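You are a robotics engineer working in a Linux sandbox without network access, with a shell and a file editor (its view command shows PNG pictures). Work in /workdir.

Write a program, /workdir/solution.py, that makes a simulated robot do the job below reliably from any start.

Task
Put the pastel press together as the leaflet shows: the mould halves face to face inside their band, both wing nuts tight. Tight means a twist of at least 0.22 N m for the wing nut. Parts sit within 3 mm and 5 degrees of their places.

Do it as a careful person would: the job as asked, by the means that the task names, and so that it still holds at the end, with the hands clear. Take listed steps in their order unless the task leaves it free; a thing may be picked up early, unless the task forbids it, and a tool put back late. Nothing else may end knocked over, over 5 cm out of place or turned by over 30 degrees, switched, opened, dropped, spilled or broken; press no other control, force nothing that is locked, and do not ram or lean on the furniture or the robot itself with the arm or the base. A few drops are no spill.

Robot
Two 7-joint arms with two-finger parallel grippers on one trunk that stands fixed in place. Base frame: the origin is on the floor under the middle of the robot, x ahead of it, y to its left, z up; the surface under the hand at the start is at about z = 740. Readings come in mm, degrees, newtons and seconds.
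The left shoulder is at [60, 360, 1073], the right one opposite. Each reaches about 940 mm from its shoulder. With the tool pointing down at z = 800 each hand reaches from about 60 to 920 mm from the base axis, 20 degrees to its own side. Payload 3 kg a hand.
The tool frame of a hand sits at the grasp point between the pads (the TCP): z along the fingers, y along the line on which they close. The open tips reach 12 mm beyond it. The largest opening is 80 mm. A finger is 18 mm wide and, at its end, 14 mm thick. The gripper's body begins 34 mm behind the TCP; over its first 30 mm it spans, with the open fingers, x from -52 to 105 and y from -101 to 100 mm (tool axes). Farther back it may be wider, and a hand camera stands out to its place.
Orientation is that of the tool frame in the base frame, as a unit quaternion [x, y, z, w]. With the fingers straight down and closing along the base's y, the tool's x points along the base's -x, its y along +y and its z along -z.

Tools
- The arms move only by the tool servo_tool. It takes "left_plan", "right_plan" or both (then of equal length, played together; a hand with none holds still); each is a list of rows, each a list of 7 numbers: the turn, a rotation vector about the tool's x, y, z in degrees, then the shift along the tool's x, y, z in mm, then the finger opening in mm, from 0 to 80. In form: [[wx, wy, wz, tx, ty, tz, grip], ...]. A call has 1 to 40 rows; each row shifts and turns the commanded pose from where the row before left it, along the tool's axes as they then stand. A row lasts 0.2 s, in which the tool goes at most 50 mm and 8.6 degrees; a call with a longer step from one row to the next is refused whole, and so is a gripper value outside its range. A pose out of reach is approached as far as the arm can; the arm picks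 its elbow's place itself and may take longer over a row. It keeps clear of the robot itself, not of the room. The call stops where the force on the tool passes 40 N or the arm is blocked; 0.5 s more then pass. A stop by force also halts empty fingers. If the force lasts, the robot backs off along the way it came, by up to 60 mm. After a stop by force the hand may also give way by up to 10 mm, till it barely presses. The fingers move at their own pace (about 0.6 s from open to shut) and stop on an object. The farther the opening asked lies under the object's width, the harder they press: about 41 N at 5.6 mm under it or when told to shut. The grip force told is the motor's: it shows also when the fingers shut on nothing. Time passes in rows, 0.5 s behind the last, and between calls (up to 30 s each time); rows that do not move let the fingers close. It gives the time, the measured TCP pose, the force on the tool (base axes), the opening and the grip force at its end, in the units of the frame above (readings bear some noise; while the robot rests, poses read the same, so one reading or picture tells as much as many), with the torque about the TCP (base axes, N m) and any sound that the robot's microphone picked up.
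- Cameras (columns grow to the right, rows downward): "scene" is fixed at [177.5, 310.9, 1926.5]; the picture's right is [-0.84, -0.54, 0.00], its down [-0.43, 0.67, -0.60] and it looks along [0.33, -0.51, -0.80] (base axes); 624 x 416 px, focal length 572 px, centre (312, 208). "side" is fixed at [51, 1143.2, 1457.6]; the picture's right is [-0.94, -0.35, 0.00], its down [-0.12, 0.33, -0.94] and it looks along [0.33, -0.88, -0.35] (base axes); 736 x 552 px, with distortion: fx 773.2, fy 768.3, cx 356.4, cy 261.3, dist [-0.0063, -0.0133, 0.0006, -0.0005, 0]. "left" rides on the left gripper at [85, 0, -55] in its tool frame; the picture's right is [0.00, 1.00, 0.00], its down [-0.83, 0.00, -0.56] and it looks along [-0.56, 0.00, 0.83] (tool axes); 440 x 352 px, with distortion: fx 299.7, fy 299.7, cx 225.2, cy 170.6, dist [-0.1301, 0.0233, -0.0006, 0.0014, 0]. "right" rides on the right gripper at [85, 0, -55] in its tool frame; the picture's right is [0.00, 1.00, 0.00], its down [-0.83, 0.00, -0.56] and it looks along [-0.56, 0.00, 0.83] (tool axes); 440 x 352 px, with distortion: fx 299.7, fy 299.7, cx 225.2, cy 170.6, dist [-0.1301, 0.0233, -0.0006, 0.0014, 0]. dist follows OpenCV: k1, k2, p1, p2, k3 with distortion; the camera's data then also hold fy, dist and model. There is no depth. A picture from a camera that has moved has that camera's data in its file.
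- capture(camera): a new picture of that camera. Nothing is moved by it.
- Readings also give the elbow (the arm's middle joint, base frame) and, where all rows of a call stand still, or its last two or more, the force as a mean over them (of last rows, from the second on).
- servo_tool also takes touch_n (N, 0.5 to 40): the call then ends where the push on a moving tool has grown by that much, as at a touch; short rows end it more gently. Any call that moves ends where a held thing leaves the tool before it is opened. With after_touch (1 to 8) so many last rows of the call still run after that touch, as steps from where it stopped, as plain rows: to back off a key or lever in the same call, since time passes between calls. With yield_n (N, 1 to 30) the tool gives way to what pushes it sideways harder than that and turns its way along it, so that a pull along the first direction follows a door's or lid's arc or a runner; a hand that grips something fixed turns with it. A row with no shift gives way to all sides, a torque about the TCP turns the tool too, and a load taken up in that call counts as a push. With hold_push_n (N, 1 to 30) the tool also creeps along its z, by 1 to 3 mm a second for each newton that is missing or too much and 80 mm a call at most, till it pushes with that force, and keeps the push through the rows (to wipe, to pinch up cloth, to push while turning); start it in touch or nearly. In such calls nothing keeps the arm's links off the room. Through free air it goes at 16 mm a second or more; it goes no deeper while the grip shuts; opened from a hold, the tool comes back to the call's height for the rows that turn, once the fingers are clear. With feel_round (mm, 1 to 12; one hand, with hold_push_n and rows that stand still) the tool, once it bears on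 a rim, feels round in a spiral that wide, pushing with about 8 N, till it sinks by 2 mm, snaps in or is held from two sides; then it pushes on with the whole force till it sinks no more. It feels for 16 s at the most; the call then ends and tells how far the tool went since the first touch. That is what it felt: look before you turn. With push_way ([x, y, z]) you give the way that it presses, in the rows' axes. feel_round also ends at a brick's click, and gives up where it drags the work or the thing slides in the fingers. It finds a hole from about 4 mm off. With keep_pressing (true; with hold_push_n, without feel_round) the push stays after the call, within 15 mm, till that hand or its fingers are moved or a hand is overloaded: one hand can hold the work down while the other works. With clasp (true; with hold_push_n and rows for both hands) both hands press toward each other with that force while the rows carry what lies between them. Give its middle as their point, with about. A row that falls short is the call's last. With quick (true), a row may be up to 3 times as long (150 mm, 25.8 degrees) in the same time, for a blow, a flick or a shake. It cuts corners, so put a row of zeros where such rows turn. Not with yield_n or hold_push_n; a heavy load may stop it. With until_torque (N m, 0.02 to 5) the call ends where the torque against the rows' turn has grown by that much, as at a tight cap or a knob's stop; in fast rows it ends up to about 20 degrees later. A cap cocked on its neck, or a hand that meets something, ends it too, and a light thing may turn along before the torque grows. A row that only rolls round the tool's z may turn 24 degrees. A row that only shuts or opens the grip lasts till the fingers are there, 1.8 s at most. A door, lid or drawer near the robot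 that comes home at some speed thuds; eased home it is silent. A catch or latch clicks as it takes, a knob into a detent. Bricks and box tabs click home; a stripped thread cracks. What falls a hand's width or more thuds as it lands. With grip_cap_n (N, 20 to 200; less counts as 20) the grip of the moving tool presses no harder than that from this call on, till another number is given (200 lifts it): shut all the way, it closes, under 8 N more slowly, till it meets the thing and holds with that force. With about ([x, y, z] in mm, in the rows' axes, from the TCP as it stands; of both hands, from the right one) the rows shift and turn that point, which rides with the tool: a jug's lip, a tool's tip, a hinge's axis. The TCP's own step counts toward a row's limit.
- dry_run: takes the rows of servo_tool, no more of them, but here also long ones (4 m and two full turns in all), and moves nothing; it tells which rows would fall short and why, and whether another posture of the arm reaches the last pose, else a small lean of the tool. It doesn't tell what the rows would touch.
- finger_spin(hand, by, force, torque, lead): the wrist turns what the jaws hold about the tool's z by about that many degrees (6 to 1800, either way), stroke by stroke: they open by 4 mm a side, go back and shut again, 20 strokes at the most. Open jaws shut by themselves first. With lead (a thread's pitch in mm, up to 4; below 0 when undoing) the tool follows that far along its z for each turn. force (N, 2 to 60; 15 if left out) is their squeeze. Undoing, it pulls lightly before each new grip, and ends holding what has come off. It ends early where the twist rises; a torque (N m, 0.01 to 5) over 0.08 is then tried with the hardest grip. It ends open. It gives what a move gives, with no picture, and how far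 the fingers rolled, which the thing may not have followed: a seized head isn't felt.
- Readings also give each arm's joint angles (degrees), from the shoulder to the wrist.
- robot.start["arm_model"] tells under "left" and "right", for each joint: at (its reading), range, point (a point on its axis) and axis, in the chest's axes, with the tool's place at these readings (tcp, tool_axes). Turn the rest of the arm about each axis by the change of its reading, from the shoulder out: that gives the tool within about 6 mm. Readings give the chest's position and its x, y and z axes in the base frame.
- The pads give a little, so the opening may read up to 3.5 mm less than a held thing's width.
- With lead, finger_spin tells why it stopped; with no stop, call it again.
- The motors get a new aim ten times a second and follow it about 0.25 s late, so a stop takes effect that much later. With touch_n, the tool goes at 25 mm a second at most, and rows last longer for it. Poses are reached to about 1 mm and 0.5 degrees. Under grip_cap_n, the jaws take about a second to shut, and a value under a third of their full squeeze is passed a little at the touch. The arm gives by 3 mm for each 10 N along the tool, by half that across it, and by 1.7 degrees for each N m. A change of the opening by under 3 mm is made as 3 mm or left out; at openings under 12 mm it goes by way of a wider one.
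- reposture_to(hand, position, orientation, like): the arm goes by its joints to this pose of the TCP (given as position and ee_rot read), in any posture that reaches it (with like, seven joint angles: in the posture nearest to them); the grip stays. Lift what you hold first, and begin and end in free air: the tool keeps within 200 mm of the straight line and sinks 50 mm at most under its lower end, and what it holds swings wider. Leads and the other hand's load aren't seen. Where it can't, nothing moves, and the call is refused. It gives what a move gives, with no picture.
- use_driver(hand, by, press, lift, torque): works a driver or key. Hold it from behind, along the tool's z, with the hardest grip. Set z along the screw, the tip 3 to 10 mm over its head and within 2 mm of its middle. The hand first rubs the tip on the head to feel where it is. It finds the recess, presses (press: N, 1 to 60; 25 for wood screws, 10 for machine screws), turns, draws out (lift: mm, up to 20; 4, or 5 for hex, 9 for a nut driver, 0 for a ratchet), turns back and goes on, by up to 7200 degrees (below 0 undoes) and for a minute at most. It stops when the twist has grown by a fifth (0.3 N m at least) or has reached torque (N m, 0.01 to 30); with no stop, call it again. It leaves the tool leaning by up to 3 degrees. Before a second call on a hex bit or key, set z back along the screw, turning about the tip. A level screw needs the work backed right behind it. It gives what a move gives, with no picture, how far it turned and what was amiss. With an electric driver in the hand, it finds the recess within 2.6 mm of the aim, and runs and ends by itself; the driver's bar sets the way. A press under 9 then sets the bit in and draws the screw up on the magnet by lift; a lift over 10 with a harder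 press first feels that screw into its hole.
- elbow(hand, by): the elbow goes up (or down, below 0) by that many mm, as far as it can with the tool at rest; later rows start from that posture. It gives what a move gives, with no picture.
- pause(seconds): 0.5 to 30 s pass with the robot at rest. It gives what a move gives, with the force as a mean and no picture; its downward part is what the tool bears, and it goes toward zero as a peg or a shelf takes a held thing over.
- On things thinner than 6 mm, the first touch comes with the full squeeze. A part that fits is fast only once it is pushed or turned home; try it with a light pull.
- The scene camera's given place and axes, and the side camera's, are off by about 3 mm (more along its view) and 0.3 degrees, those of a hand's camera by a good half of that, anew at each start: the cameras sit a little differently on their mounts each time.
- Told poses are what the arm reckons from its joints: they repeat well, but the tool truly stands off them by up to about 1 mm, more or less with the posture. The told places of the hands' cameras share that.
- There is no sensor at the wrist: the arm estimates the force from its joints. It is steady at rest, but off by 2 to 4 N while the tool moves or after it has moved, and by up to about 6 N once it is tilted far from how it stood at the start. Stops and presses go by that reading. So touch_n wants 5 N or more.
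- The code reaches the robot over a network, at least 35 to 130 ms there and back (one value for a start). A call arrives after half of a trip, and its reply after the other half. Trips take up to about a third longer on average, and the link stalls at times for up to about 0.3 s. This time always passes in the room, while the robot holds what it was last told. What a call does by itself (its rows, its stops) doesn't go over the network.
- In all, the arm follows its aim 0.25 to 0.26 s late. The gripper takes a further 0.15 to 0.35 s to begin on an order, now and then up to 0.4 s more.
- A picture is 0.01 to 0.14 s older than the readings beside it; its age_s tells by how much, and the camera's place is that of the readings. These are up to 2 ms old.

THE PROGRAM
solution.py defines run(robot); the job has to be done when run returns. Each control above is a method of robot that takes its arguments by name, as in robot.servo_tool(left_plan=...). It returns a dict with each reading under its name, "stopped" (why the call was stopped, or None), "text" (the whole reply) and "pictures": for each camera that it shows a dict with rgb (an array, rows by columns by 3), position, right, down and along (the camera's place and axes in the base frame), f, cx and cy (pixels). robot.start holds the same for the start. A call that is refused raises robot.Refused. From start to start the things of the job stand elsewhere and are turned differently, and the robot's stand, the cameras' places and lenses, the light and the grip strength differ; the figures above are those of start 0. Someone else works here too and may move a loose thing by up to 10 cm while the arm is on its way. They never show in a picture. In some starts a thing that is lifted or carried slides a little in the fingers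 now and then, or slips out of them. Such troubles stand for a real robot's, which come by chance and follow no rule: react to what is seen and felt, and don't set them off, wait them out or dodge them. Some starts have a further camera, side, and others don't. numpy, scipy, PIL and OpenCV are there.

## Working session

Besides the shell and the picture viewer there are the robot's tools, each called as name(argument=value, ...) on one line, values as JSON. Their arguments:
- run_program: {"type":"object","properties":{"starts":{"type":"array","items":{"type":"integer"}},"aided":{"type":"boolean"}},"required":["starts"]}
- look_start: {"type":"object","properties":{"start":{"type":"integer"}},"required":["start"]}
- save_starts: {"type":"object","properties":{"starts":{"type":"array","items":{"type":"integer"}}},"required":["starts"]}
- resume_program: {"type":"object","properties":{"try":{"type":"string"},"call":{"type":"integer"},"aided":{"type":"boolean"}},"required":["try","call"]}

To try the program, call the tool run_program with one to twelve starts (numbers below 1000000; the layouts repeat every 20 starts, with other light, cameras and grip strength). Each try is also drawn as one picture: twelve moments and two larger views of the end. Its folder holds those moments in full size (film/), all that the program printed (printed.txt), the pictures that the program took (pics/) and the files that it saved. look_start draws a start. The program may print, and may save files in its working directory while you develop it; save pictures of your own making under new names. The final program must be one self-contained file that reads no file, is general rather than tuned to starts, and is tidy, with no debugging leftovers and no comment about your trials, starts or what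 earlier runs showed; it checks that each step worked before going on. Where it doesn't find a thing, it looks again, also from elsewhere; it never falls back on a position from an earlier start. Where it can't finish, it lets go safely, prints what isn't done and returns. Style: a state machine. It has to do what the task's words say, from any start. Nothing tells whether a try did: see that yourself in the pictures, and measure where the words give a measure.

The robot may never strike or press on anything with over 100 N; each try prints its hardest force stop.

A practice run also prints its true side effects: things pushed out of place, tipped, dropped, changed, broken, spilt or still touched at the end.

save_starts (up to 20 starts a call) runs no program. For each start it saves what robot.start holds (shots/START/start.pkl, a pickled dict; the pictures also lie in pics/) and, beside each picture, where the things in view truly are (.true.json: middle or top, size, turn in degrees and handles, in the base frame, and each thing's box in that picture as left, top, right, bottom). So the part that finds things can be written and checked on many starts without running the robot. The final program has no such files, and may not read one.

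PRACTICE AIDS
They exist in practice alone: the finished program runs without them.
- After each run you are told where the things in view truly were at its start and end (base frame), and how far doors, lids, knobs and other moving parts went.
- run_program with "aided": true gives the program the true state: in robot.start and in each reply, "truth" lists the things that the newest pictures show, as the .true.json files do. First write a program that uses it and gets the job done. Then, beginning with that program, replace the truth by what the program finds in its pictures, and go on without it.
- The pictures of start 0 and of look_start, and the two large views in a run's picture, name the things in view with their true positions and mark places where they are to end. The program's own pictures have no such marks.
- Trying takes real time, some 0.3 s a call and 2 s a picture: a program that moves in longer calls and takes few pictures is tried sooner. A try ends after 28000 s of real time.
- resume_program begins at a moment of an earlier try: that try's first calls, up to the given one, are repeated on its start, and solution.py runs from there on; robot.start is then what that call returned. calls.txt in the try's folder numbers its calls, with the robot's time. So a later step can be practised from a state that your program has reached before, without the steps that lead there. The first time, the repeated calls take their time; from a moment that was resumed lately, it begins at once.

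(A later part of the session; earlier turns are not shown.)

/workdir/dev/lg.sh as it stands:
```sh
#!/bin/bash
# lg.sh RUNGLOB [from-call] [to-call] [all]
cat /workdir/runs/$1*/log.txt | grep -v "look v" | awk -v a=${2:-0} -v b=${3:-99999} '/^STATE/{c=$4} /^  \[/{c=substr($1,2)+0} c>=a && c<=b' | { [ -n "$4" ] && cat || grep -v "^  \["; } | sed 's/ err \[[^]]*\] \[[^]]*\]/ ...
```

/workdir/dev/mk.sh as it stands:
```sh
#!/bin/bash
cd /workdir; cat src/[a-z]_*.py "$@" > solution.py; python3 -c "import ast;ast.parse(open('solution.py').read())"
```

```bash
cd /workdir && cat src/e_bench.py src/f_arm.py
```

```text
# ---------------------------------------------------------------------------------- the bench

class Part:
    """A thing on the bench. seat is its pose on the bed once it has been built in, and snags counts
    how often there was no way to get at it."""

    def __init__(self, kind, T):
        self.kind, self.pose, self.seat, self.snags = kind, T, None, 0

    @property
    def middle(self):
        return apply(self.pose, self.kind.shape.middle)

    @property
    def tilt(self):
        return min(angle((self.pose @ twin)[:3, 2], Z) for twin in self.kind.twins)

    @property
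    def body(self):
        return self.kind.shape, self.pose


def clearance(bodies, obstacles):
    """The least distance between posed shapes of one list and those of another, up to 20 mm."""
    least = 20.0
    for body, T in bodies:
        middle, back = apply(T, body.middle), inv(T)
        for shape, place in obstacles:
            there = back @ place
            if shape.distance(apply(inv(place), middle)[None])[0] > body.radius + least and shape.cuts is None:
                continue
            if len(shape.cloud):
                if np.linalg.norm(apply(place, shape.middle) - middle) > body.radius + shape.radius + least:
                    continue
                least = min(least, body.distance(apply(there, shape.cloud)).min())
            least = min(least, shape.distance(apply(inv(there), body.cloud)).min())
    return least


class Bench:
    """What is known of the things on the table."""

    def __init__(self):
        self.bed, self.parts, self.blocked = None, [], []

    def loose(self, *kinds):
        """The parts of these kinds, or of any, that are not built in yet."""
        return [part for part in self.parts if part.seat is None and part.kind in (kinds or KIT)]

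    def built(self, *kinds):
        return [part for part in self.parts if part.seat is not None and part.kind in kinds]

    def sights(self, *skip):
        return [part.body for part in self.parts if part not in skip]

    def things(self, *skip):
        return [(shape, self.bed.pose) for shape in (CLOTH, *FITTINGS)] + self.sights(*skip)

    def obstacles(self, *skip):
        return [] if self.bed is None else [(GROUND, self.bed.pose)] + self.things(*skip)

    def over_bed(self, point):
        x, y, _ = apply(inv(self.bed.pose), point)
        return abs(x) < 90 and abs(y) < 45

    def level(self, point):
        """The height of what is under a point: the bed, the board or the table."""
        on_board = GROUND.distance(apply(inv(self.bed.pose), [point]) * [1, 1, 0] - Z)[0] < 0
        return self.bed.pose[2, 3] + BED_TOP * self.over_bed(point) - BOARD_THICKNESS * (not on_board)

    def flat(self, points):
        """Whether the points are all over the board, or all beside it."""
        beside = GROUND.distance(apply(inv(self.bed.pose), points) * [1, 1, 0] - Z) > 0
        return beside.all() or not beside.any()

    def place_bed(self, T):
        for part in self.parts:
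            if part.seat is not None:
                part.pose = T @ inv(self.bed.pose) @ part.pose
        self.bed.pose = T

    def resting(self, shape, R, point):
        """The pose of a shape that lies turned by R with its middle over a point."""
        place = np.asarray(point) - R @ shape.middle
        place[2] = self.level(point) - (shape.cloud @ R[2]).min()
        return pose(place, R)

    def fallen(self, part):
        """The pose at which a part first meets something if it falls straight down."""
        T = part.pose
        while (room := clearance([(part.kind.shape, T)], self.obstacles(part))) > 0.5:
            T = shifted(T, -room * Z)
        return T

# ---------------------------------------------------------------------------------- arms

def yaw_and_lean(R):
    leaned = swing(-Z, R[:, 2])
    return heading((leaned.T @ R @ DOWN)[:, 0]), rotvec(leaned)


def between(A, B, winding=0, step=35.0, turn_step=7.5):
    """Tool poses on the straight way from A to B; winding adds whole turns of yaw."""
    (yaw0, lean0), (yaw1, lean1) = yaw_and_lean(A[:3, :3]), yaw_and_lean(B[:3, :3])
    spin, way = wrap(yaw1 - yaw0) + 360 * winding, B[:3, 3] - A[:3, 3]
    swept = abs(spin) + np.linalg.norm(lean1 - lean0)
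    n = int(max(1, np.ceil(np.linalg.norm(way) / step), np.ceil(swept / turn_step)))
    return [pose(A[:3, 3] + s * way, downward(yaw0 + s * spin, lean0 + s * (lean1 - lean0)))
            for s in np.arange(1, n + 1) / n]


class Kinematics:
    """One arm's joints, to tell beforehand which poses and paths it can follow."""

    def __init__(self, start, side):
        model = start["arm_model"][side]
        chest = pose(start["chest position"], np.array(start["chest axes"]).T)
        self.zero, self.limits = np.array(model["at"]), np.array(model["range"])
        self.points = apply(chest, model["point"])
        self.axes = unit(np.array(model["axis"]) @ chest[:3, :3].T)
        axes = Rotation.from_matrix(np.array(model["tool_axes"]).T).as_matrix()
        self.tool = chest @ pose(model["tcp"], axes)
        self.shoulder = self.points[0]

    def forward(self, q):
        """The tool's pose, its Jacobian and the joints' places."""
        turns = Rotation.from_rotvec(self.axes * np.radians(q - self.zero)[:, None]).as_matrix()
        R, p, axes, points = np.eye(3), np.zeros(3), [], []
        for axis, point, Q in zip(self.axes, self.points, turns):
            axes.append(R @ axis)
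            points.append(R @ point + p)
            R, p = R @ Q, p + R @ (point - Q @ point)
        T, axes, points = pose(p, R) @ self.tool, np.array(axes), np.array(points)
        return T, np.hstack([np.radians(np.cross(axes, T[:3, 3] - points)), 5 * axes]).T, points

    def wrist(self, T):
        """Where the wrist is for a tool pose, from the shoulder."""
        return T[:3, 3] - 207 * T[:3, 2] - self.shoulder

    def posture(self, T):
        """The elbow-up joint angles for a pose; None if it is out of easy reach."""
        if np.linalg.norm(self.wrist(T)) > 805 or T[1, 3] * np.sign(self.shoulder[1]) < -280:
            return None
        q = np.array([heading(self.wrist(T)) * np.sign(self.axes[0, 2]), 25, 0, 100, 0, 55, 0.0])
        now, J, _ = self.forward(q)
        q[6] = (yaw_and_lean(T[:3, :3])[0] - yaw_and_lean(now[:3, :3])[0]) * np.sign(J[5, 6])
        for _ in range(16):
            now, J, points = self.forward(q)
            miss = np.concatenate([T[:3, 3] - now[:3, 3], 5 * rotvec(T[:3, :3] @ now[:3, :3].T)])
            if np.linalg.norm(miss) < 1:
                middle = self.limits[6].mean()
                q[6] = middle + wrap(q[6] - middle)
                free = np.all((q > self.limits[:, 0] + 8) & (q < self.limits[:, 1] - 8))
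                bent = np.linalg.norm(points[4] - self.shoulder) < 712 and q[3] > 30
                return q if free and bent and q[5] > -12 and abs(q[4]) < 110 and abs(q[2]) < 70 else None
            step = J.T @ np.linalg.solve(J @ J.T + 0.02 * np.eye(6), miss)
            q = q + step * min(1, 25 / np.abs(step).max())
        return None

    def raised(self, T, height):
        """A pose lifted to at least a height, and drawn in as far as the arm's reach asks."""
        rise = max(0, height - T[2, 3])
        reach = max(780, np.linalg.norm(self.wrist(T)) - rise / 5)
        x, y, z = self.wrist(T) + rise * Z
        shrink = min(0, np.sqrt((reach ** 2 - z * z) / (x * x + y * y)) - 1)
        return shifted(T, [shrink * x, shrink * y, rise])

    def winding(self, A, q, B):
        """The whole turns of yaw to add on the way from A, in posture q, to B, for the wrist's range."""
        spin = wrap(yaw_and_lean(B[:3, :3])[0] - yaw_and_lean(A[:3, :3])[0])
        swept = wrap(heading(self.wrist(B)) - heading(self.wrist(A)))
        end = self.posture(B)
        last = self.limits[6].mean() if end is None else end[6] + end[4] * np.cos(np.radians(end[5]))
        roll = last - q[6] - q[4] * np.cos(np.radians(q[5]))
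        return round((roll * np.sign(self.forward(q)[1][5, 6]) + swept - spin) / 360)


PARKED = {"left": (660, 500, 1030), "right": (600, -700, 1030)}
HEADROOM = Shape([box(-1500, 1500, -1000, 1000, -60, 54)])
APPROACH = 45


class Setback(Exception):
    """A step didn't go as it should."""


def backed(T, by):
    return T @ pose([0, 0, -by])


def hand(T, opening):
    return [(HOUSING, T), (jaws(round(opening)), T)]


class Arm:
    """One arm with its camera. aim is the pose last commanded and tool the pose measured;
    held lists the parts in the fingers, each with its pose in the tool's axes."""

    def __init__(self, robot, side, bench):
        self.robot, self.side, self.bench = robot, side, bench
        self.kin = Kinematics(robot.start, side)
        self.held, self.opening = {}, 80.0
        self.read(robot.start)
        self.aim = self.tool
        self.mount, self.parked = MOUNT, pose(PARKED[side], DOWN)
        self.offset = (self.tool - told_frame(robot.start["pictures"][side]) @ inv(MOUNT))[:3, 3]

    def read(self, reply):
        def value(name):
            return np.array(reply[f"{self.side}_{name}"], float)
        self.place(pose(value("position"), Rotation.from_quat(value("ee_rot")).as_matrix()))
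        self.force, self.torque = value("ft_force"), value("ft_torque")
        self.gap, self.joints = float(value("finger_gap")), value("joint angles")
        self.stopped = reply.get("stopped")

    def place(self, tool):
        self.tool = tool
        for part, T in self.held.items():
            part.pose = tool @ T

    def servo(self, path, **options):
        """Follow the poses; False if the move was stopped."""
        for k in range(0, len(path), 40):
            rows = []
            for T in path[k:k + 40]:
                step, self.aim = inv(self.aim) @ T, T
                rows.append([*map(float, rotvec(step[:3, :3])), *map(float, step[:3, 3]), float(self.opening)])
            self.read(self.robot.servo_tool(**{self.side + "_plan": rows}, **options))
            if self.stopped:
                break
        if self.stopped or max(apart(self.aim, self.tool)) > 4:
            self.aim = self.tool
            return False
        return True

    def move(self, T, step=15.0):
        """Go straight to a pose, reckoned from where the tool really is."""
        self.aim = self.tool
        self.servo(between(self.aim, T, step=step) + [T])

    def feel(self, way, distance, force=7, step=2.0):
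        """Go along a direction till something holds the tool up twice running. Gives the way left."""
        end = self.tool[:3, 3] @ way + distance
        for _ in range(5):
            before = self.tool[:3, 3] @ way
            goal = shifted(self.aim, (end - before) * way)
            if self.servo(between(self.aim, goal, step=step), touch_n=force):
                break
            if not before + 1.5 < self.tool[:3, 3] @ way < end - 1:
                break
        return end - self.tool[:3, 3] @ way

    def slide_in(self, level):
        """Lower the tool to a level; where the held part catches, feel round for its hole."""
        for tries_left in (2, 1, 0):
            if self.feel(-Z, self.tool[2, 3] - level + 2) < 4:
                return True
            caught = self.tool[2, 3]
            if tries_left:
                self.servo([self.aim] * 2, hold_push_n=10, feel_round=3, push_way=[*map(float, -self.aim[2, :3])])
                self.aim = self.tool
            if self.tool[2, 3] > caught - 1.5:
                break
        return False

    def set_opening(self, opening):
        self.opening = opening
        self.servo([self.aim])

    def back_off(self, distance=APPROACH):
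        self.move(backed(self.aim, distance), 10)

    def bodies(self, T):
        opening = self.gap if self.held else max(self.gap, self.opening)
        return hand(T, opening) + [(part.kind.shape, T @ H) for part, H in self.held.items()]

    def route(self, goal):
        """The lowest clear way to a pose: up, across and down. None if there is none."""
        obstacles = self.bench.obstacles(*self.held)
        far = self.bench.bed is not None and np.linalg.norm((goal - self.tool)[:2, 3]) > 60
        headroom = [(HEADROOM, self.bench.bed.pose)] if far else []

        def clear(path, room, extra=()):
            return all(clearance(self.bodies(T), [*extra, *obstacles]) > room for T in path)
        low, high = sorted((self.aim[2, 3], goal[2, 3]))
        winding = self.kin.winding(self.aim, self.joints, goal)
        for height in [*np.arange(low, high, 20), *np.arange(high, max(high, 1080) + 25, 25)]:
            a, b = self.kin.raised(self.aim, height), self.kin.raised(goal, height)
            up, down = between(self.aim, a, step=15), between(b, goal, step=15)
            across = between(a, b, winding, step=25)
            if clear(across, 9, headroom) and clear(up[1:] + down, 1):
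                return up + [a] + across + [b] + down + [goal]
        return None

    def travel(self, goal):
        """Go to a pose by a clear way, if need be by way of the arm's parking place."""
        self.aim = pose(self.tool[:3, 3], self.aim[:3, :3])
        path = self.route(goal)
        if path is None and goal is not self.parked:
            self.travel(self.parked)
            path = self.route(goal)
        if path is None:
            raise Setback("there is no clear way")
        if not self.servo(path) and not self.stopped and max(apart(self.tool, goal)) < 15:
            self.move(goal)
        if self.stopped or max(apart(self.tool, goal)) > 4:
            raise Setback(f"the {self.side} arm didn't get there: {self.stopped or 'out of reach'}")

    def park(self):
        if apart(self.tool, self.parked)[0] > 30:
            self.travel(self.parked)

    def unwind(self):
        """Take the usual posture again, at the parking place, if the shoulder has swung round."""
        if abs(self.joints[2]) > 85 and not self.held:
            self.park()
            self.read(self.robot.reposture_to(hand=self.side, position=list(PARKED[self.side]),
                                              orientation=Rotation.from_matrix(DOWN).as_quat().tolist(),
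                                              like=self.kin.posture(self.parked).tolist()))
            self.aim = self.tool

    def look(self):
        picture = self.robot.capture(camera=self.side)["pictures"][self.side]
        self.place(shifted(told_frame(picture) @ inv(MOUNT), self.offset))
        return View(picture, self.tool, self.mount, jaws(round(self.gap)))

    def can_go(self, T):
        return self.kin.posture(T) is not None and self.route(T) is not None

    def look_from(self, T):
        self.travel(T)
        return self.look()

    def calibrate(self, views):
        """Learn how the camera sits on the hand from views with open fingers, and correct them."""
        mounts = [mount for mount in map(true_mount, views) if mount is not None]
        if mounts:
            turns = [rotvec(mount[:3, :3] @ MOUNT[:3, :3].T) for mount in mounts]
            self.mount = pose(np.median(mounts, 0)[:3, 3], turn(np.median(turns, 0), 1) @ MOUNT[:3, :3])
        for view in views:
            view.frame = view.tool @ self.mount

    def aimed_at(self, point, distance, yaw, slant):
        """The tool pose whose camera looks at a point, slanted from the vertical toward its yaw."""
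        way = turn(Z, yaw) @ turn(Y, -slant) @ -Z
        R = downward(yaw, turn(Z, yaw) @ Y * (28 - slant))
        return pose(point - distance * way - R @ self.mount[:3, 3], R)
```

```bash
cd /workdir && cat src/a_head.py src/c_parts.py; cat dev/log.py dev/sum.sh dev/drop.py
```

```text
"""Assemble the pastel press: mould halves, band, guide, three plungers, bar and two wing nuts.

Parts are found by fitting their edge models to the hand cameras' pictures. Grips and paths are
checked against arm reach and against everything known on the bench. A state machine takes the
leaflet's steps in order, and looks at the result of each before it goes on.
Lengths are in mm, angles in degrees, forces in newtons.
"""
import copy
import itertools
from functools import cache, cached_property
from operator import itemgetter
from typing import NamedTuple

import cv2
import numpy as np
from scipy.spatial.transform import Rotation

first = itemgetter(0)


# ---------------------------------------------------------------------------------- the kit

# Each part is drawn upright, on its own origin; the bed's x runs through its studs.
STUDS, BORES = (-70, 70), (-31, 0, 31)
STUD_TOP, BED_TOP, POCKET_FLOOR, BOARD_THICKNESS = 122, 14, 8, 11


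def half_shape():
    profile = [(0, 0), (22, 0), (22, 26), (18, 26), (18, 57.3), (16.2, 60), (0, 60)]
    face = np.vstack([[(-49, 0)], *(arc(x, 0, 8.5, 180, 0, 12) for x in BORES), [(49, 0)]])
    lines = [at(profile, x, 0, False) for x in (-49, 49)] + [at(face, z, closed=False) for z in (0, 60)]
    lines += [[(-49, y, z), (49, y, z)] for y, z in profile[1:-1]]
    lines += [[(x, 0, 0), (x, 0, 60)] for x in [-49, 49] + [b + r for b in BORES for r in (-8.5, 8.5)]]
    solids = [box(-49, 49, 0, 22, 0, 26), prism([(0, 0), (18, 0), *profile[4:]], -49, 49, 0)]
    return Shape(solids, [rod(x, 0, 8.5, -1, 61) for x in BORES], lines)


def band_shape():
    lines = cage(oblong(-54.5, 54.5, -23.5, 23.5), 0, 18) + cage(oblong(-50.3, 50.3, -19.5, 19.5), 0, 18)
    return Shape([box(-54.5, 54.5, -23.5, 23.5, 0, 18)], [box(-50.3, 50.3, -19.5, 19.5, -1, 19)], lines)


def plate_shape(width, height, holes):
    outline = oblong(-84, 84, -width / 2, width / 2)
    lines = cage(outline, 0, height) + [rim for x, r in holes for rim in rims(x, 0, r, 0, height)]
    return Shape([prism(outline, 0, height)], [rod(x, 0, r, -1, height + 1) for x, r in holes], lines)


def plunger_shape():
    rounds = [(0, 0, 8.25, 0, 34), (0, 0, 12.25, 34, 49.2)]
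    lines = rims(0, 0, 8.25, 0) + rims(0, 0, 12.25, 34) + rims(0, 0, 11.2, 50.2)
    return Shape([rod(*r) for r in rounds] + [rod(0, 0, 11.2, 30, 50.2), rod(0, 0, 8.25, 0, 40)], [], lines, rounds, 2.0)


def nut_shape():
    wing = np.array([(8.7, 2.3), (13, 3), (21, 11.1), (22, 19), (18, 23.3), (11.9, 21.2), (7.3, 11.3)])
    wings = [wing, wing * [-1, 1]]
    lines = rims(0, 0, 8.8, 0, 11.3) + rims(0, 0, 4.2, 0, 11.3)
    lines += [at(w, y, 1, False) for w in wings for y in (-2, 2)]
    solids = [rod(0, 0, 8.8, 0, 11.3)] + [prism(w, -2, 2, 1) for w in wings]
    return Shape(solids, [rod(0, 0, 4.2, -1, 12)], lines, [(0, 0, 8.8, 0, 11.3)], 1.5)


def bed_shape():
    studs = [(x, 0, 3.9, BED_TOP, STUD_TOP) for x in STUDS]
    lines = [at(oblong(-90, 90, -45, 45), BED_TOP), at(oblong(-50, 50, -23, 23), BED_TOP)]
    lines += [rim for x in STUDS for rim in rims(x, 0, 3.9, STUD_TOP)]
    lines += [at(np.array([(90, 22), (90, 45), (44, 45)]) * corner, 0, closed=False)
              for corner in itertools.product((1, -1), repeat=2)]
    solids = [box(-90, 90, -45, 45, 0, BED_TOP)] + [rod(*stud) for stud in studs]
    return Shape(solids, [box(-50, 50, -23, 23, POCKET_FLOOR, BED_TOP + 1)], lines, studs)


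def leaflet_shape():
    return Shape([prism([(0, 0), (134, 265), (193, 0)], -210, 210, 0)], [],
                 [[(-210, 134, 265), (-210, 0, 0), (210, 0, 0), (210, 134, 265)]], pitch=5.0)


def blocks(*prisms, pitch=6.0):
    """A shape that only has to be kept clear of, from the arguments of its prisms."""
    return Shape([prism(*p) for p in prisms], [], [line for p in prisms for line in cage(*p)], pitch=pitch)


# The board carries the bed's cleats, two rests for the guide and three sockets. In the bed's axes:
BOARD = oblong(-380, 380, -220, 100)
GROUND = Shape([prism(BOARD, -BOARD_THICKNESS, 0), box(-1500, 1500, -1000, 1000, -60, -BOARD_THICKNESS)])
FITTINGS = [blocks((oblong(-100, 100, -22, 22), 0, 7), (oblong(-44, 44, -56, 56), 0, 7)),
            blocks(*((oblong(x - 6, x + 6, -160, -130), 0, 7.5) for x in (-52, 52))),
            blocks(*((arc(x, 45, 14, pieces=8)[:-1], 0, 14) for x in (190, 255, 320)))]
CLOTH = blocks(([(110, -11), (118, 55), (175, 125), (300, 125), (300, -11)], -230, -110, 0),
               ([(125, -11), (175, 65), (300, 65), (300, -11)], -300, -80, 0), pitch=12.0)

# The edges of an open finger as the hand's own camera sees them, in the tool's axes.
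FINGER_EDGES = np.array([
    [(9.13, 49.30, 7.00), (9.23, 49.30, -5.00)], [(7.44, 47.02, 10.43), (7.28, 41.04, 10.44)],
    [(8.00, 47.93, -6.35), (-6.00, 47.94, -6.32)], [(-8.18, 45.92, -6.01), (-9.25, 41.17, -5.32)],
    [(8.89, 54.33, 7.00), (8.89, 54.44, -4.70)], [(9.10, 55.87, -6.61), (9.80, 61.25, -15.78)],
    [(-8.89, 48.52, -7.07), (-9.37, 52.33, -13.80)], [(9.21, 48.24, -6.87), (10.15, 54.97, -18.51)]])
FINGERS = Shape([box(-20, 20, -100, 100, -200, -100)], [], [*FINGER_EDGES, *FINGER_EDGES * [1, -1, 1]], pitch=1.5)
HOUSING = blocks(([(-22, -33), (22, -33), (33, -110), (-33, -110)], -103, 103, 1),
                 (oblong(-54, -20, -83, -43), -18, 18, 1),
                 ([(97, -47), (72, -62), (91, -85), (114, -69)], -18, 18, 1),
                 ([(28, -99), (31, -88), (85, -67), (88, -78)], -6, 6, 1),
                 (arc(0, 0, 50, pieces=8)[:-1], -160, -108),
                 (arc(0, 0, 70, pieces=8)[:-1], -270, -160), pitch=9.0)


@cache
def jaws(opening):
    profiles = [np.array([(0, 12), (14.4, 12), (14.4, -7), (0, -7)]),
                np.array([(7, -7), (16, -7), (27, -22), (27, -34), (7, -34)])]
    return blocks(*(((p + [opening / 2, 0]) * [side, 1], -half, half, 0)
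                    for p, half in zip(profiles, (9, 10.5)) for side in (1, -1)), pitch=4.0)


class Grip(NamedTuple):
    """The tool's pose in a part's axes, the part's width between the pads, and how second-rate it is."""
    tool: np.ndarray
    width: float
    cost: float


def grips(points, width, yaw=0, tilts=(0,), leans=(0,), depths=(3,), cost=0.0):
    """Grips on points of a part. The tool tilts about the line on which it closes and leans across
    it; depth is how far the point lies beyond the TCP. Earlier points and depths are preferred."""
    found = []
    for (i, point), (k, depth), tilt, lean, flip in itertools.product(
            enumerate(points), enumerate(depths), tilts, leans, (0, 180)):
        R = downward(yaw) @ turn(Y, tilt) @ turn(X, lean) @ turn(Z, flip)
        found.append(Grip(pose(point - depth * R[:, 2], R), width, cost + 2 * i + 3 * k + 2 * abs(lean)))
    return found


def both_ways(*values):
    return sorted({*values, *(-v for v in values)}, key=abs)


def laid(stance, found):
    """Grips that were given in level axes, for a part that lies in a stance."""
    return [g._replace(tool=pose(R=stance.T) @ g.tool) for g in found]


UPRIGHT, ON_SIDE, ON_BACK, ON_STEM = np.eye(3), turn(X, 90), turn(X, -97), turn(X, 83)


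def half_grips():
    """Grips across a half that stands upright or on end, and from top to bottom of one that lies flat."""
    across = grips([(x, 9, 51) for x in both_ways(15.5, 42)], 18, 0, both_ways(0, 12, 25, 36, 45), both_ways(0, 8, 15))
    flat = [g for stance, y, z in ((ON_SIDE, -30, 15), (turn(X, -90), 30, 2)) for tilt in (45, 39, 20, 0)
            for g in laid(stance, grips([(x, y, z) for x in both_ways(22, 36)], 60, 0, both_ways(tilt),
                                        depths=(0, 2, 4), cost=(45 - tilt) / 2))]
    return across + flat


def plunger_grips():
    """Grips across the head at all tilts and, for a plunger that lies cramped with its y up, end to
    end and across the stem. Those in which the camera sees it only end on come last."""
    head = [g for tilt in range(0, 121, 8)
            for g in grips([(0, 0, 42)], 24, 90, both_ways(tilt), depths=(6,), cost=abs(tilt - 44) / 5)]
    ends = grips([(0, -25, 4)], 51, 0, both_ways(0, 12, 24, 36), depths=(4,), cost=20)
    stem = grips([(0, 0, 19), (0, 0, 11)], 16.5, 90, both_ways(72, 84, 96, 108), both_ways(0, 11), (8,), 30)
    return ([g._replace(cost=g.cost + 20 * (angle(g.tool[:3, :3] @ [85, 0, -60], Z) < 25)) for g in head]
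            + laid(ON_STEM, ends)
            + [g._replace(tool=g.tool @ pose(R=turn(Z, a)), cost=g.cost + abs(a)) for g in stem for a in both_ways(0, 10)])


def nut_grips():
    """Grips across the wing tips of a lying nut."""
    return [g for tilt in (65, 60, 70, 80, 90, 100, 110, 120)
            for g in grips([(0, 0, 15.7)], 43, 90, both_ways(tilt), depths=(0,), cost=abs(tilt - 65) / 2)]


def flipped(height):
    """The poses in which a plate or frame is the same as before."""
    return [pose([0, 0, height * (R[2, 2] < 0)], R) for R in (np.eye(3), turn(Z, 180), turn(X, 180), turn(Y, 180))]


class Kind(NamedTuple):
    """A sort of part. Twins are the turns that leave it alike and stances the ways in which it may lie
    about. Seats are its poses in the press, which it first meets entry mm higher up. It is built in
    with one of its grips; spare grips only serve to move it or stand it up, with up to slack degrees
    left for it to rock upright by itself."""
    name: str
    shape: Shape
    twins: list
    stances: list
    seats: list = ()
    entry: float = 0
    grips: list = ()
    spare_grips: list = ()
    slack: float = 0


ALL_ROUND = [pose(R=turn(Z, a)) for a in range(0, 360, 15)]

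BED = Kind("bed", bed_shape(), ALL_ROUND[::12], [UPRIGHT])
LEAFLET = Kind("leaflet", leaflet_shape(), [pose()], [UPRIGHT])
HALF = Kind("mould half", half_shape(), [pose()], [UPRIGHT, ON_SIDE, ON_BACK, turn(Y, 90), turn(Y, -90)],
            [pose([0, 0, POCKET_FLOOR], turn(Z, a)) for a in (180, 0)], 6,
            grips([(x, 9, 51) for x in both_ways(15.5)], 18, 0, both_ways(0, 10)),
            half_grips())
BAND = Kind("band", band_shape(), flipped(18), [UPRIGHT], [pose([0, 0, 34])], 34,
            grips([(x, 0, 11) for x in both_ways(0, 15, 25)], 47, 0, both_ways(0, 10), depths=(4, 7)),
            grips([(x, 0, 11) for x in both_ways(0, 20, 40)], 47, 0, both_ways(0, 15, 30), depths=(7, 10)))
GUIDE = Kind("guide", plate_shape(36, 10, [(x, 4.6) for x in STUDS] + [(x, 8.6) for x in BORES]),
             flipped(10), [UPRIGHT], [pose([0, 0, 68])], 54,
             grips([(x, 0, 5) for x in both_ways(0, 12, 24)], 36, 0, both_ways(0, 10), depths=(8, 9)),
             grips([(x, 0, 5) for x in both_ways(0, 20, 40)], 36, 0, both_ways(0, 15), depths=(9, 10)))
PLUNGER = Kind("plunger", plunger_shape(), ALL_ROUND[:12], [UPRIGHT, ON_STEM],
               [pose([x, 0, 44], turn(Z, 90)) for x in BORES], 34,
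               grips([(0, 0, 42)], 24, 90, depths=(4, 7)),
               plunger_grips(), 4)
BAR = Kind("bar", plate_shape(26, 14, [(x, 4.6) for x in STUDS]), flipped(14), [UPRIGHT], [pose([0, 0, 94])], 28,
           grips([(x, 0, 8) for x in both_ways(0, 12, 24)], 26, 0, both_ways(0, 10), depths=(6, 8)),
           grips([(x, 0, 8) for x in both_ways(0, 20, 40)], 26, 0, both_ways(0, 15), depths=(8, 10)))
NUT = Kind("wing nut", nut_shape(), ALL_ROUND[::12],
           [UPRIGHT, ON_SIDE @ turn(Z, 17), ON_SIDE @ turn(Z, -17), turn(X, 120)],
           [pose([x, 0, 108], turn(Z, 110)) for x in STUDS], 14,
           grips([(0, 0, 16)], 43, 90, depths=(0, 4, 8))[::2],
           nut_grips(), 22)
KIT = [HALF, BAND, GUIDE, PLUNGER, BAR, NUT]


# ---- development hooks
import pickle as _pk, time as _tm
np.set_printoptions(precision=2, suppress=True, linewidth=200)
_LOG = open('log.txt', 'w'); _N = [0, 0]
def log(*a):
    print(*a, file=_LOG, flush=True)
def fmt(T):
    y, l = yaw_and_lean(T[:3, :3]); return f'{T[:3,3].round(2)} yaw {y:.2f} lean {l[:2].round(2)}'
def pfmt(T):
    return f'{T[:3,3].round(2)} rv {rotvec(T[:3,:3]).round(2)}'
_servo = Arm.servo
def _logged_servo(self, path, **o):
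    ok = _servo(self, path, **o)
    E = self.tool[:3, 3] - path[-1][:3, 3]; r = rotvec(self.tool[:3, :3] @ path[-1][:3, :3].T)
    log(f'  [{_N[1]}] {self.side[0]} n{len(path)} {o or ""} -> {fmt(self.tool)} err {E} {r} F {self.force} Tq {self.torque} gap {self.gap} q {self.joints.round().astype(int)}', self.extra)
    return ok
Arm.servo = _logged_servo
_read = Arm.read
def _logged_read(self, reply):
    _read(self, reply)
    self.extra = [l[:260] for l in reply.get('text', '').split('\n') if not l.startswith(('left', 'right', 'chest', 'clock', 'stops so far'))] or ''
    self.truth = reply.get('truth'); self.clock = reply.get('clock')
Arm.read = _logged_read
class Spy:
    def __init__(self, robot):
        self._r = robot; self.start = robot.start; self.Refused = robot.Refused; self.last = None
    def __getattr__(self, name):
        f = getattr(self._r, name)
        def call(**k):
            _N[1] += 1; self.last = f(**k); return self.last
        return call
_look = Arm.look
def _logged_look(self):
    read = self.tool; v = _look(self); v.tool = self.tool; r = self.robot.last; _N[0] += 1; v.n = _N[0]; v.truth = r.get('truth')
    _pk.dump(dict(pic=r['pictures'][self.side], tool=v.tool, frame=v.frame, mount=self.mount, gap=self.gap, truth=v.truth, read=read,
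                  parts=[(p.kind.name, p.pose, p in self.held) for p in self.bench.parts]), open(f'v{_N[0]:03d}.pkl', 'wb'))
    log(f'  [{_N[1]}] look v{_N[0]} tool-read {(v.tool - read)[:3,3]}')
    return v
Arm.look = _logged_look

def _note(self, tag, value, T):
    rel = '' if self.bench.bed is None else pfmt(inv(self.bench.bed.pose) @ T)
    H = [pfmt(inv(a.tool) @ T) for a in self.arms if a.held]
    log(f'NOTE {tag} {value*100:.0f} v{_N[0]} {rel} tilt {angle(T[:3,2],Z):.1f}', *H)
Job.note = _note
def _wrap(name):
    f = getattr(Job, name)
    def g(self):
        log(f'STATE {name} call {_N[1]}', self.part.kind.name if self.part else '')
        if name in ('next_part', 'locate', 'choose', 'run_down', 'tighten'):
            ps = self.bench.parts
            _pk.dump(dict(parts=[(p.kind.name, p.pose, p.seat) for p in ps], part=ps.index(self.part) if self.part in ps else None, steps=len(self.steps), state=name,
                          arms=[(a.mount, a.offset, a.opening) for a in self.arms], start={k: self.robot.start[k] for k in ('arm_model', 'chest position', 'chest axes')}), open(f'state_{_N[1]:04d}_{name}.pkl', 'wb'))
        try:
            return f(self)
        except Exception as e:
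            log('SETBACK', name, repr(e))
            raise
    g.__name__ = name; setattr(Job, name, g)
for _n in 'survey next_part locate search choose push pick set_down build_in check_seat join settle start_thread run_down tick_off tighten recover finish'.split(): _wrap(_n)
_print = print
def print(*a, **k):
    if 'file' in k: return _print(*a, **k)
    log('PRINT', *a)
    if not str(a[0]).endswith(' is in'): _print(*a)
def run(robot):
    robot = Spy(robot)
    if 'STATE' not in globals(): return Job(robot).run()
    import base64
    S = _pk.loads(base64.b64decode(STATE)); K = {k.name: k for k in KIT + [BED, LEAFLET]}
    st = dict(robot.pause(seconds=0.5)); st.update(S['start']); st['pictures'] = {s: robot.capture(camera=s)['pictures'][s] for s in ('left', 'right')}
    robot.start = st; job = Job(robot); B = job.bench
    for n, T, seat in S['parts']:
        p = Part(K[n], T); p.seat = seat; B.parts.append(p)
    B.bed = [p for p in B.parts if p.kind is BED][0]
    for a, (a.mount, a.offset, a.opening) in zip(job.arms, S['arms']) if False else []: pass
    for a, m in zip(job.arms, S['arms']): a.mount, a.offset, a.opening = m
    job.steps = job.steps[len(job.steps) - S['steps']:]; job.part = None if S['part'] is None else B.parts[S['part']]; job.surveys = 1
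    real = job.survey
    def first_state():
        job.survey = real; return getattr(job, S['state'])
    job.survey = first_state; job.run()
#!/bin/bash
/workdir/dev/lg.sh $1 $2 $3 | grep -v -E "^(found|twist|straddle|bed|PRINT|> (choose|next_part|tick_off|check_seat|tighten))" | sed -E 's/ call / /; s/ v([0-9]+) / v\1 /; s/ tilt / t/; s/\] t([0-9]+)\.[0-9] \[.*/] t\1/; s/\] t([0-9]+)\.[0-9]/] t\1/; s/(-?[0-9]+)\.[0-9]?/\1/g; s/SETBACK [a-z_]* Setback/!/; s/the (left|right) arm didn.t get there: //; s/stopped in row [0-9]+ \([a-z ]*\): //; s/; the commanded pose.*//; s/^(> (pick|set_down|build_in|push|recover|search|join|start_thread) [0-9]+).*/\1/; s/^pick ([0-9]+) .*/\1/; s/^hand ([0-9]+) v[0-9]+ \[[^]]*\] t([0-9]+).*/h\1t\2/; s/^locate //; s/ \]/]/' | tr '\n' ' ' | sed 's/> locate/\n> locate/g; s/> survey/\n> survey/g; s/mould half/half/g; s/wing nut/nut/g' | sed 's/^> locate/L/' | cut -c1-260; echo
import sys; sys.path.insert(0,'/workdir/dev')
from ws import *
def states(run):
    return sorted(glob.glob(f'/workdir/runs/{run}*/state_*_choose.pkl'))
def job_for(run,kindname,nth=0):
    k=0
    for f in states(run):
        S=load(f)
        if S['parts'][S['part']][0]==kindname and S['steps']==len([s for kk in KIT[KIT.index(K[kindname]):] for s in kk.seats])-nth:
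            return world(run,int(f.split('state_')[1][:4]))
def simulate(job,most=7):
    part,B=job.part,job.bench; r=''
    for it in range(most):
        job.misses=0; st=job.choose().__name__
        if st=='pick':
            t=job.take
            if job.stand_up is None: return r+' OK',True
            T=good_landing(t.arm,job.right,part,job.seat,t.in_hand(part),t.opening,free_spots(B,part),job.stand_up)
            r+=f" {t.arm.side[0]}{'U' if job.stand_up else 'S'}{angle(t.tool[:3,2],-Z):.0f}>{angle((T@inv(t.in_hand(part)))[:3,2],-Z):.0f}"
            part.pose=stood(B,part.kind,T) if job.stand_up else T
        elif st=='push':
            p=shove(job.arms,part)
            if p is None: return r+' STUCK',False
            way=unit((p[2]-p[1])[:3,3]); r+=f' P{heading(way):.0f}'
            part.pose=B.resting(part.kind.shape,part.pose[:3,:3],part.middle+40*way)
        else: return r+' '+st,True
    return r+' LOOP',False
if __name__=='__main__':
    run,kn,nth,n=sys.argv[1],sys.argv[2],int(sys.argv[3]),int(sys.argv[4]); region=eval(sys.argv[5]); sts=eval(sys.argv[6]); rng=np.random.default_rng(int(sys.argv[7]) if len(sys.argv)>7 else 0)
    for i in range(n):
        job=job_for(run,kn,nth); part,B=job.part,job.bench; shape=part.kind.shape
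        for _ in range(2000):
            si=rng.choice(sts); R=turn(Z,rng.uniform(0,360))@part.kind.stances[si]; xy=[rng.uniform(*region[:2]),rng.uniform(*region[2:]),0]
            T=B.resting(shape,R,apply(B.bed.pose,xy))
            if clearance([(shape,shifted(T,1.5*Z))],B.obstacles(part))>1: break
        part.pose=T; t0=time.time(); r,ok=simulate(job)
        print(f"s{si} ({xy[0]:.0f},{xy[1]:.0f}) y{heading(R[:,0]):.0f}{r} {time.time()-t0:.0f}s",flush=True)
```

```bash
cd /workdir && dev/mk.sh dev/log.py
```

```text
(no output)
```

run_program(starts=[44,45,55,59])

```text
start 44: the program ran to its end; ended at 1200 s after 446 calls; force stops 0; side effects: none; picture: runs/034_start44/film.png
truly, at the start (base frame, mm): mould half middle [760.0, 125.0, 781.0], turned -75.0 degrees; mould half middle [705.0, 83.0, 781.0], turned -80.0 degrees; steel mould band middle [588.0, 70.0, 760.0], turned -90.0 degrees; red plunger guide middle [588.0, -200.0, 764.0], turned -90.0 degrees; beech plunger middle [815.0, -185.0, 776.0], turned 178.0 degrees; beech plunger middle [734.0, -498.0, 776.0], turned 146.0 degrees; beech plunger middle [704.0, -572.0, 776.0], turned 27.0 degrees; black press bar middle [683.0, -455.0, 758.0], turned -90.0 degrees; wing nut middle [537.0, -190.0, 760.0], turned 111.0 degrees; wing nut middle [626.0, -487.0, 760.0], turned -108.0 degrees; blue painting t-shirt middle [953.0, -23.0, 784.0], its own corners (two of the hem, then the upper outer ends) [[1047.0, -15.0, 744.0], [943.0, -41.0, 742.0], [1034.0, 106.0, 752.0], [1022.0, -82.0, 741.0]], the middle of its top edge [843.0, 9.0, 745.0], 12% lying open; press board middle [673.0, -200.0, 752.0], turned -90.0 degrees; press bed middle [733.0, -200.0, 812.0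], turned -90.0 degrees
truly, at the end (base frame, mm): mould half middle [746.0, -201.0, 789.0], turned -90.0 degrees; mould half middle [724.0, -201.0, 789.0], turned 90.0 degrees; steel mould band middle [735.0, -201.0, 794.0], turned -90.0 degrees; red plunger guide middle [736.0, -200.0, 865.0], turned 91.0 degrees; beech plunger middle [600.0, -370.0, 776.0], turned 178.0 degrees; beech plunger middle [737.0, -498.0, 776.0], turned 145.0 degrees; beech plunger middle [707.0, -572.0, 776.0], turned 27.0 degrees; black press bar middle [686.0, -455.0, 758.0], turned -90.0 degrees; wing nut middle [485.0, -176.0, 748.0], turned 81.0 degrees; wing nut middle [631.0, -484.0, 760.0], turned -108.0 degrees
setback in pick: the fingers missed the guide
setback in build_in: the guide isn't in the fingers as it should be
setback in pick: the guide didn't come up
setback in recover: the guide isn't in the fingers as it should be
not done: a guide is not in its place
not done: a plunger is not in its place
not done: a plunger is not in its place
not done: a plunger is not in its place
not done: a bar is not in its place
not done: a wing nut is not in its place
not done: a wing nut is not in its place
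not done: the wing nuts are not both proved tight

start 45: the program ran to its end; ended at 1967 s after 891 calls; force stops 0; side effects: none; picture: runs/034_start45/film.png
truly, at the start (base frame, mm): mould half middle [801.0, 16.0, 781.0], turned 59.0 degrees; mould half middle [743.0, 16.0, 781.0], turned -90.0 degrees; steel mould band middle [588.0, 20.0, 760.0], turned -90.0 degrees; red plunger guide middle [588.0, -250.0, 764.0], turned -90.0 degrees; beech plunger middle [762.0, -392.0, 776.0], turned -32.0 degrees; beech plunger middle [635.0, -506.0, 776.0], turned -129.0 degrees; beech plunger middle [791.0, -656.0, 751.0], turned 67.0 degrees; black press bar middle [683.0, -505.0, 758.0], turned -90.0 degrees; wing nut middle [567.0, -409.0, 760.0], turned -46.0 degrees; wing nut middle [535.0, -524.0, 760.0], turned 105.0 degrees; press board middle [673.0, -250.0, 752.0], turned -90.0 degrees; press bed middle [733.0, -250.0, 812.0], turned -90.0 degrees; blue painting t-shirt middle [953.0, -72.0, 784.0], its own corners (two of the hem, then the upper outer ends) [[1047.0, -64.0, 744.0], [943.0, -90.0, 742.0], [1034.0, 57.0, 752.0], [1022.0, -132.0, 741.0]], the middle of its top edge [843.0, -40.0, 745.0], 12% lying open
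truly, at the end (base frame, mm): mould half middle [745.0, -250.0, 789.0], turned -91.0 degrees; mould half middle [723.0, -249.0, 789.0], turned 89.0 degrees; steel mould band middle [734.0, -249.0, 794.0], turned -91.0 degrees; red plunger guide middle [734.0, -250.0, 824.0], turned 89.0 degrees; beech plunger middle [735.0, -219.0, 819.0], turned -108.0 degrees; beech plunger middle [734.0, -250.0, 819.0], turned 137.0 degrees; beech plunger middle [734.0, -281.0, 819.0], turned -50.0 degrees; black press bar middle [734.0, -250.0, 852.0], turned 89.0 degrees; wing nut middle [734.0, -180.0, 870.0], turned 165.0 degrees; wing nut middle [733.0, -320.0, 870.0], turned -133.0 degrees
done

start 55: the program ran to its end; ended at 1748 s after 708 calls; force stops 0; side effects: none; picture: runs/034_start55/film.png
truly, at the start (base frame, mm): mould half middle [792.0, 35.0, 781.0], turned 137.0 degrees; mould half middle [769.0, 164.0, 781.0], turned -19.0 degrees; steel mould band middle [536.0, 84.0, 760.0], turned -134.0 degrees; red plunger guide middle [588.0, -200.0, 764.0], turned -90.0 degrees; beech plunger middle [622.0, -383.0, 776.0], turned -62.0 degrees; beech plunger middle [815.0, -465.0, 776.0], turned -114.0 degrees; beech plunger middle [806.0, -590.0, 765.0], turned 174.0 degrees; black press bar middle [673.0, -501.0, 758.0], turned -75.0 degrees; wing nut middle [500.0, -262.0, 749.0], turned -101.0 degrees; wing nut middle [519.0, -570.0, 760.0], turned -161.0 degrees; press board middle [673.0, -200.0, 752.0], turned -90.0 degrees; press bed middle [733.0, -200.0, 812.0], turned -90.0 degrees
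truly, at the end (base frame, mm): mould half middle [722.0, -200.0, 789.0], turned 90.0 degrees; mould half middle [744.0, -200.0, 789.0], turned -90.0 degrees; steel mould band middle [734.0, -200.0, 794.0], turned -90.0 degrees; red plunger guide middle [734.0, -199.0, 824.0], turned 90.0 degrees; beech plunger middle [734.0, -168.0, 819.0], turned -147.0 degrees; beech plunger middle [734.0, -199.0, 819.0], turned 160.0 degrees; beech plunger middle [733.0, -230.0, 819.0], turned 91.0 degrees; black press bar middle [733.0, -199.0, 852.0], turned 90.0 degrees; wing nut middle [733.0, -130.0, 870.0], turned -7.0 degrees; wing nut middle [733.0, -270.0, 870.0], turned 65.0 degrees
setback in pick: the wing nut isn't in the fingers as it should be
setback in pick: the fingers missed the wing nut
setback in pick: the fingers missed the wing nut
done

start 59: the program ran to its end; ended at 1351 s after 565 calls; force stops 0; side effects: none; picture: runs/034_start59/film.png
truly, at the start (base frame, mm): mould half middle [784.0, 70.0, 781.0], turned -90.0 degrees; mould half middle [640.0, 66.0, 781.0], turned 93.0 degrees; steel mould band middle [527.0, 66.0, 760.0], turned -177.0 degrees; red plunger guide middle [588.0, -200.0, 764.0], turned -90.0 degrees; beech plunger middle [642.0, -313.0, 776.0], turned -47.0 degrees; beech plunger middle [747.0, -487.0, 776.0], turned -68.0 degrees; beech plunger middle [590.0, -559.0, 776.0], turned 134.0 degrees; black press bar middle [591.0, -464.0, 758.0], turned 32.0 degrees; wing nut middle [541.0, -366.0, 760.0], turned -30.0 degrees; wing nut middle [746.0, -543.0, 760.0], turned -161.0 degrees; press board middle [673.0, -200.0, 752.0], turned -90.0 degrees
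truly, at the end (base frame, mm): mould half middle [722.0, -199.0, 789.0], turned 90.0 degrees; mould half middle [744.0, -199.0, 789.0], turned -90.0 degrees; steel mould band middle [733.0, -199.0, 794.0], turned -90.0 degrees; red plunger guide middle [733.0, -199.0, 824.0], turned 90.0 degrees; beech plunger middle [733.0, -168.0, 819.0], turned -144.0 degrees; beech plunger middle [733.0, -199.0, 819.0], turned -162.0 degrees; beech plunger middle [733.0, -230.0, 819.0], turned 20.0 degrees; black press bar middle [733.0, -198.0, 852.0], turned -90.0 degrees; wing nut middle [733.0, -129.0, 870.0], turned -9.0 degrees; wing nut middle [733.0, -269.0, 870.0], turned 43.0 degrees
setback in build_in: the right arm didn't get there: stopped in row 10 (right hand): the held thing left the tool; the commanded pose is now the measured one
setback in set_down: the right arm didn't get there: stopped in row 21 (right hand): the held thing left the tool; the commanded pose is now the measured one
done
```

```bash
cd /workdir && dev/sum.sh 034_start44 | head -60
```

```text
> survey 0  
L 28 plunger 64 v14 [-14 82 0] t0 > pick 32 68 h69t0 > set_down 41 h70t0 
L 47 plunger 63 v19 [170 -136 1] t0 
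L 51 half 73 v21 [-280 -37 -0] t0 > pick 55 64 h78t0 > build_in 64 h74t0 seat 65 v25 [2 0 7] t1 
L 76 half 76 v27 [0 0 7] t0 
L 80 half 78 v29 [-321 16 -0] t0 > pick 84 73 h67t0 > set_down 94 h67t0 
L 100 half 71 v34 [-193 -36 -0] t0 > pick 105 66 h75t0 > build_in 114 h74t0 seat 77 v38 [-0 19 14] t0 > join 123 seat 59 v39 [-0 0 7] t0 
L 137 band 64 v41 [-269 -145 -0] t0 > pick 141 67 h63t0 > build_in 150 h64t0 seat 81 v45 [1 0 34] t0 
L 160 guide 74 v47 [-0 -145 6] t0 > pick 164 82 !('the fingers missed the guide') > recover 171 
L 173 guide 76 v50 [1 -128 7] t21 > push 177 
L 183 guide 75 v52 [25 -127 5] t20 > push 187 
L 193 guide 73 v54 [17 -126 5] t21 > push 197 
L 202 guide 65 v56 [34 -100 -0] t0 > push 206 
L 211 guide 67 v58 [-4 -85 -0] t0 > push 215 
L 220 guide 69 v60 [-45 -85 -1] t0 > push 224 
L 229 guide 72 v62 [-88 -83 -0] t0 > pick 233 77 h81t0 > set_down 242 h83t0 
L 248 guide 62 v67 [-204 -109 -1] t0 > pick 252 70 h88t0 > build_in 261 h82t0 h24t4 !("the guide isn't in the fingers as it should be") > recover 273 
L 275 guide 74 v73 [0 1 107] t9 > pick 279 75 !("the guide didn't come up") > recover 288 h11t2 !("the guide isn't in the fingers as it should be") > recover 294 
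L 296 guide 16 v77 [-42 -49 53] t0 > search 300 search 32 v81 [-367 -13 7] t69 
> survey 309 guide 
> survey 334 guide 
> survey 362 guide 
> survey 390 guide 
> survey 416 guide > finish 444 guide 
```

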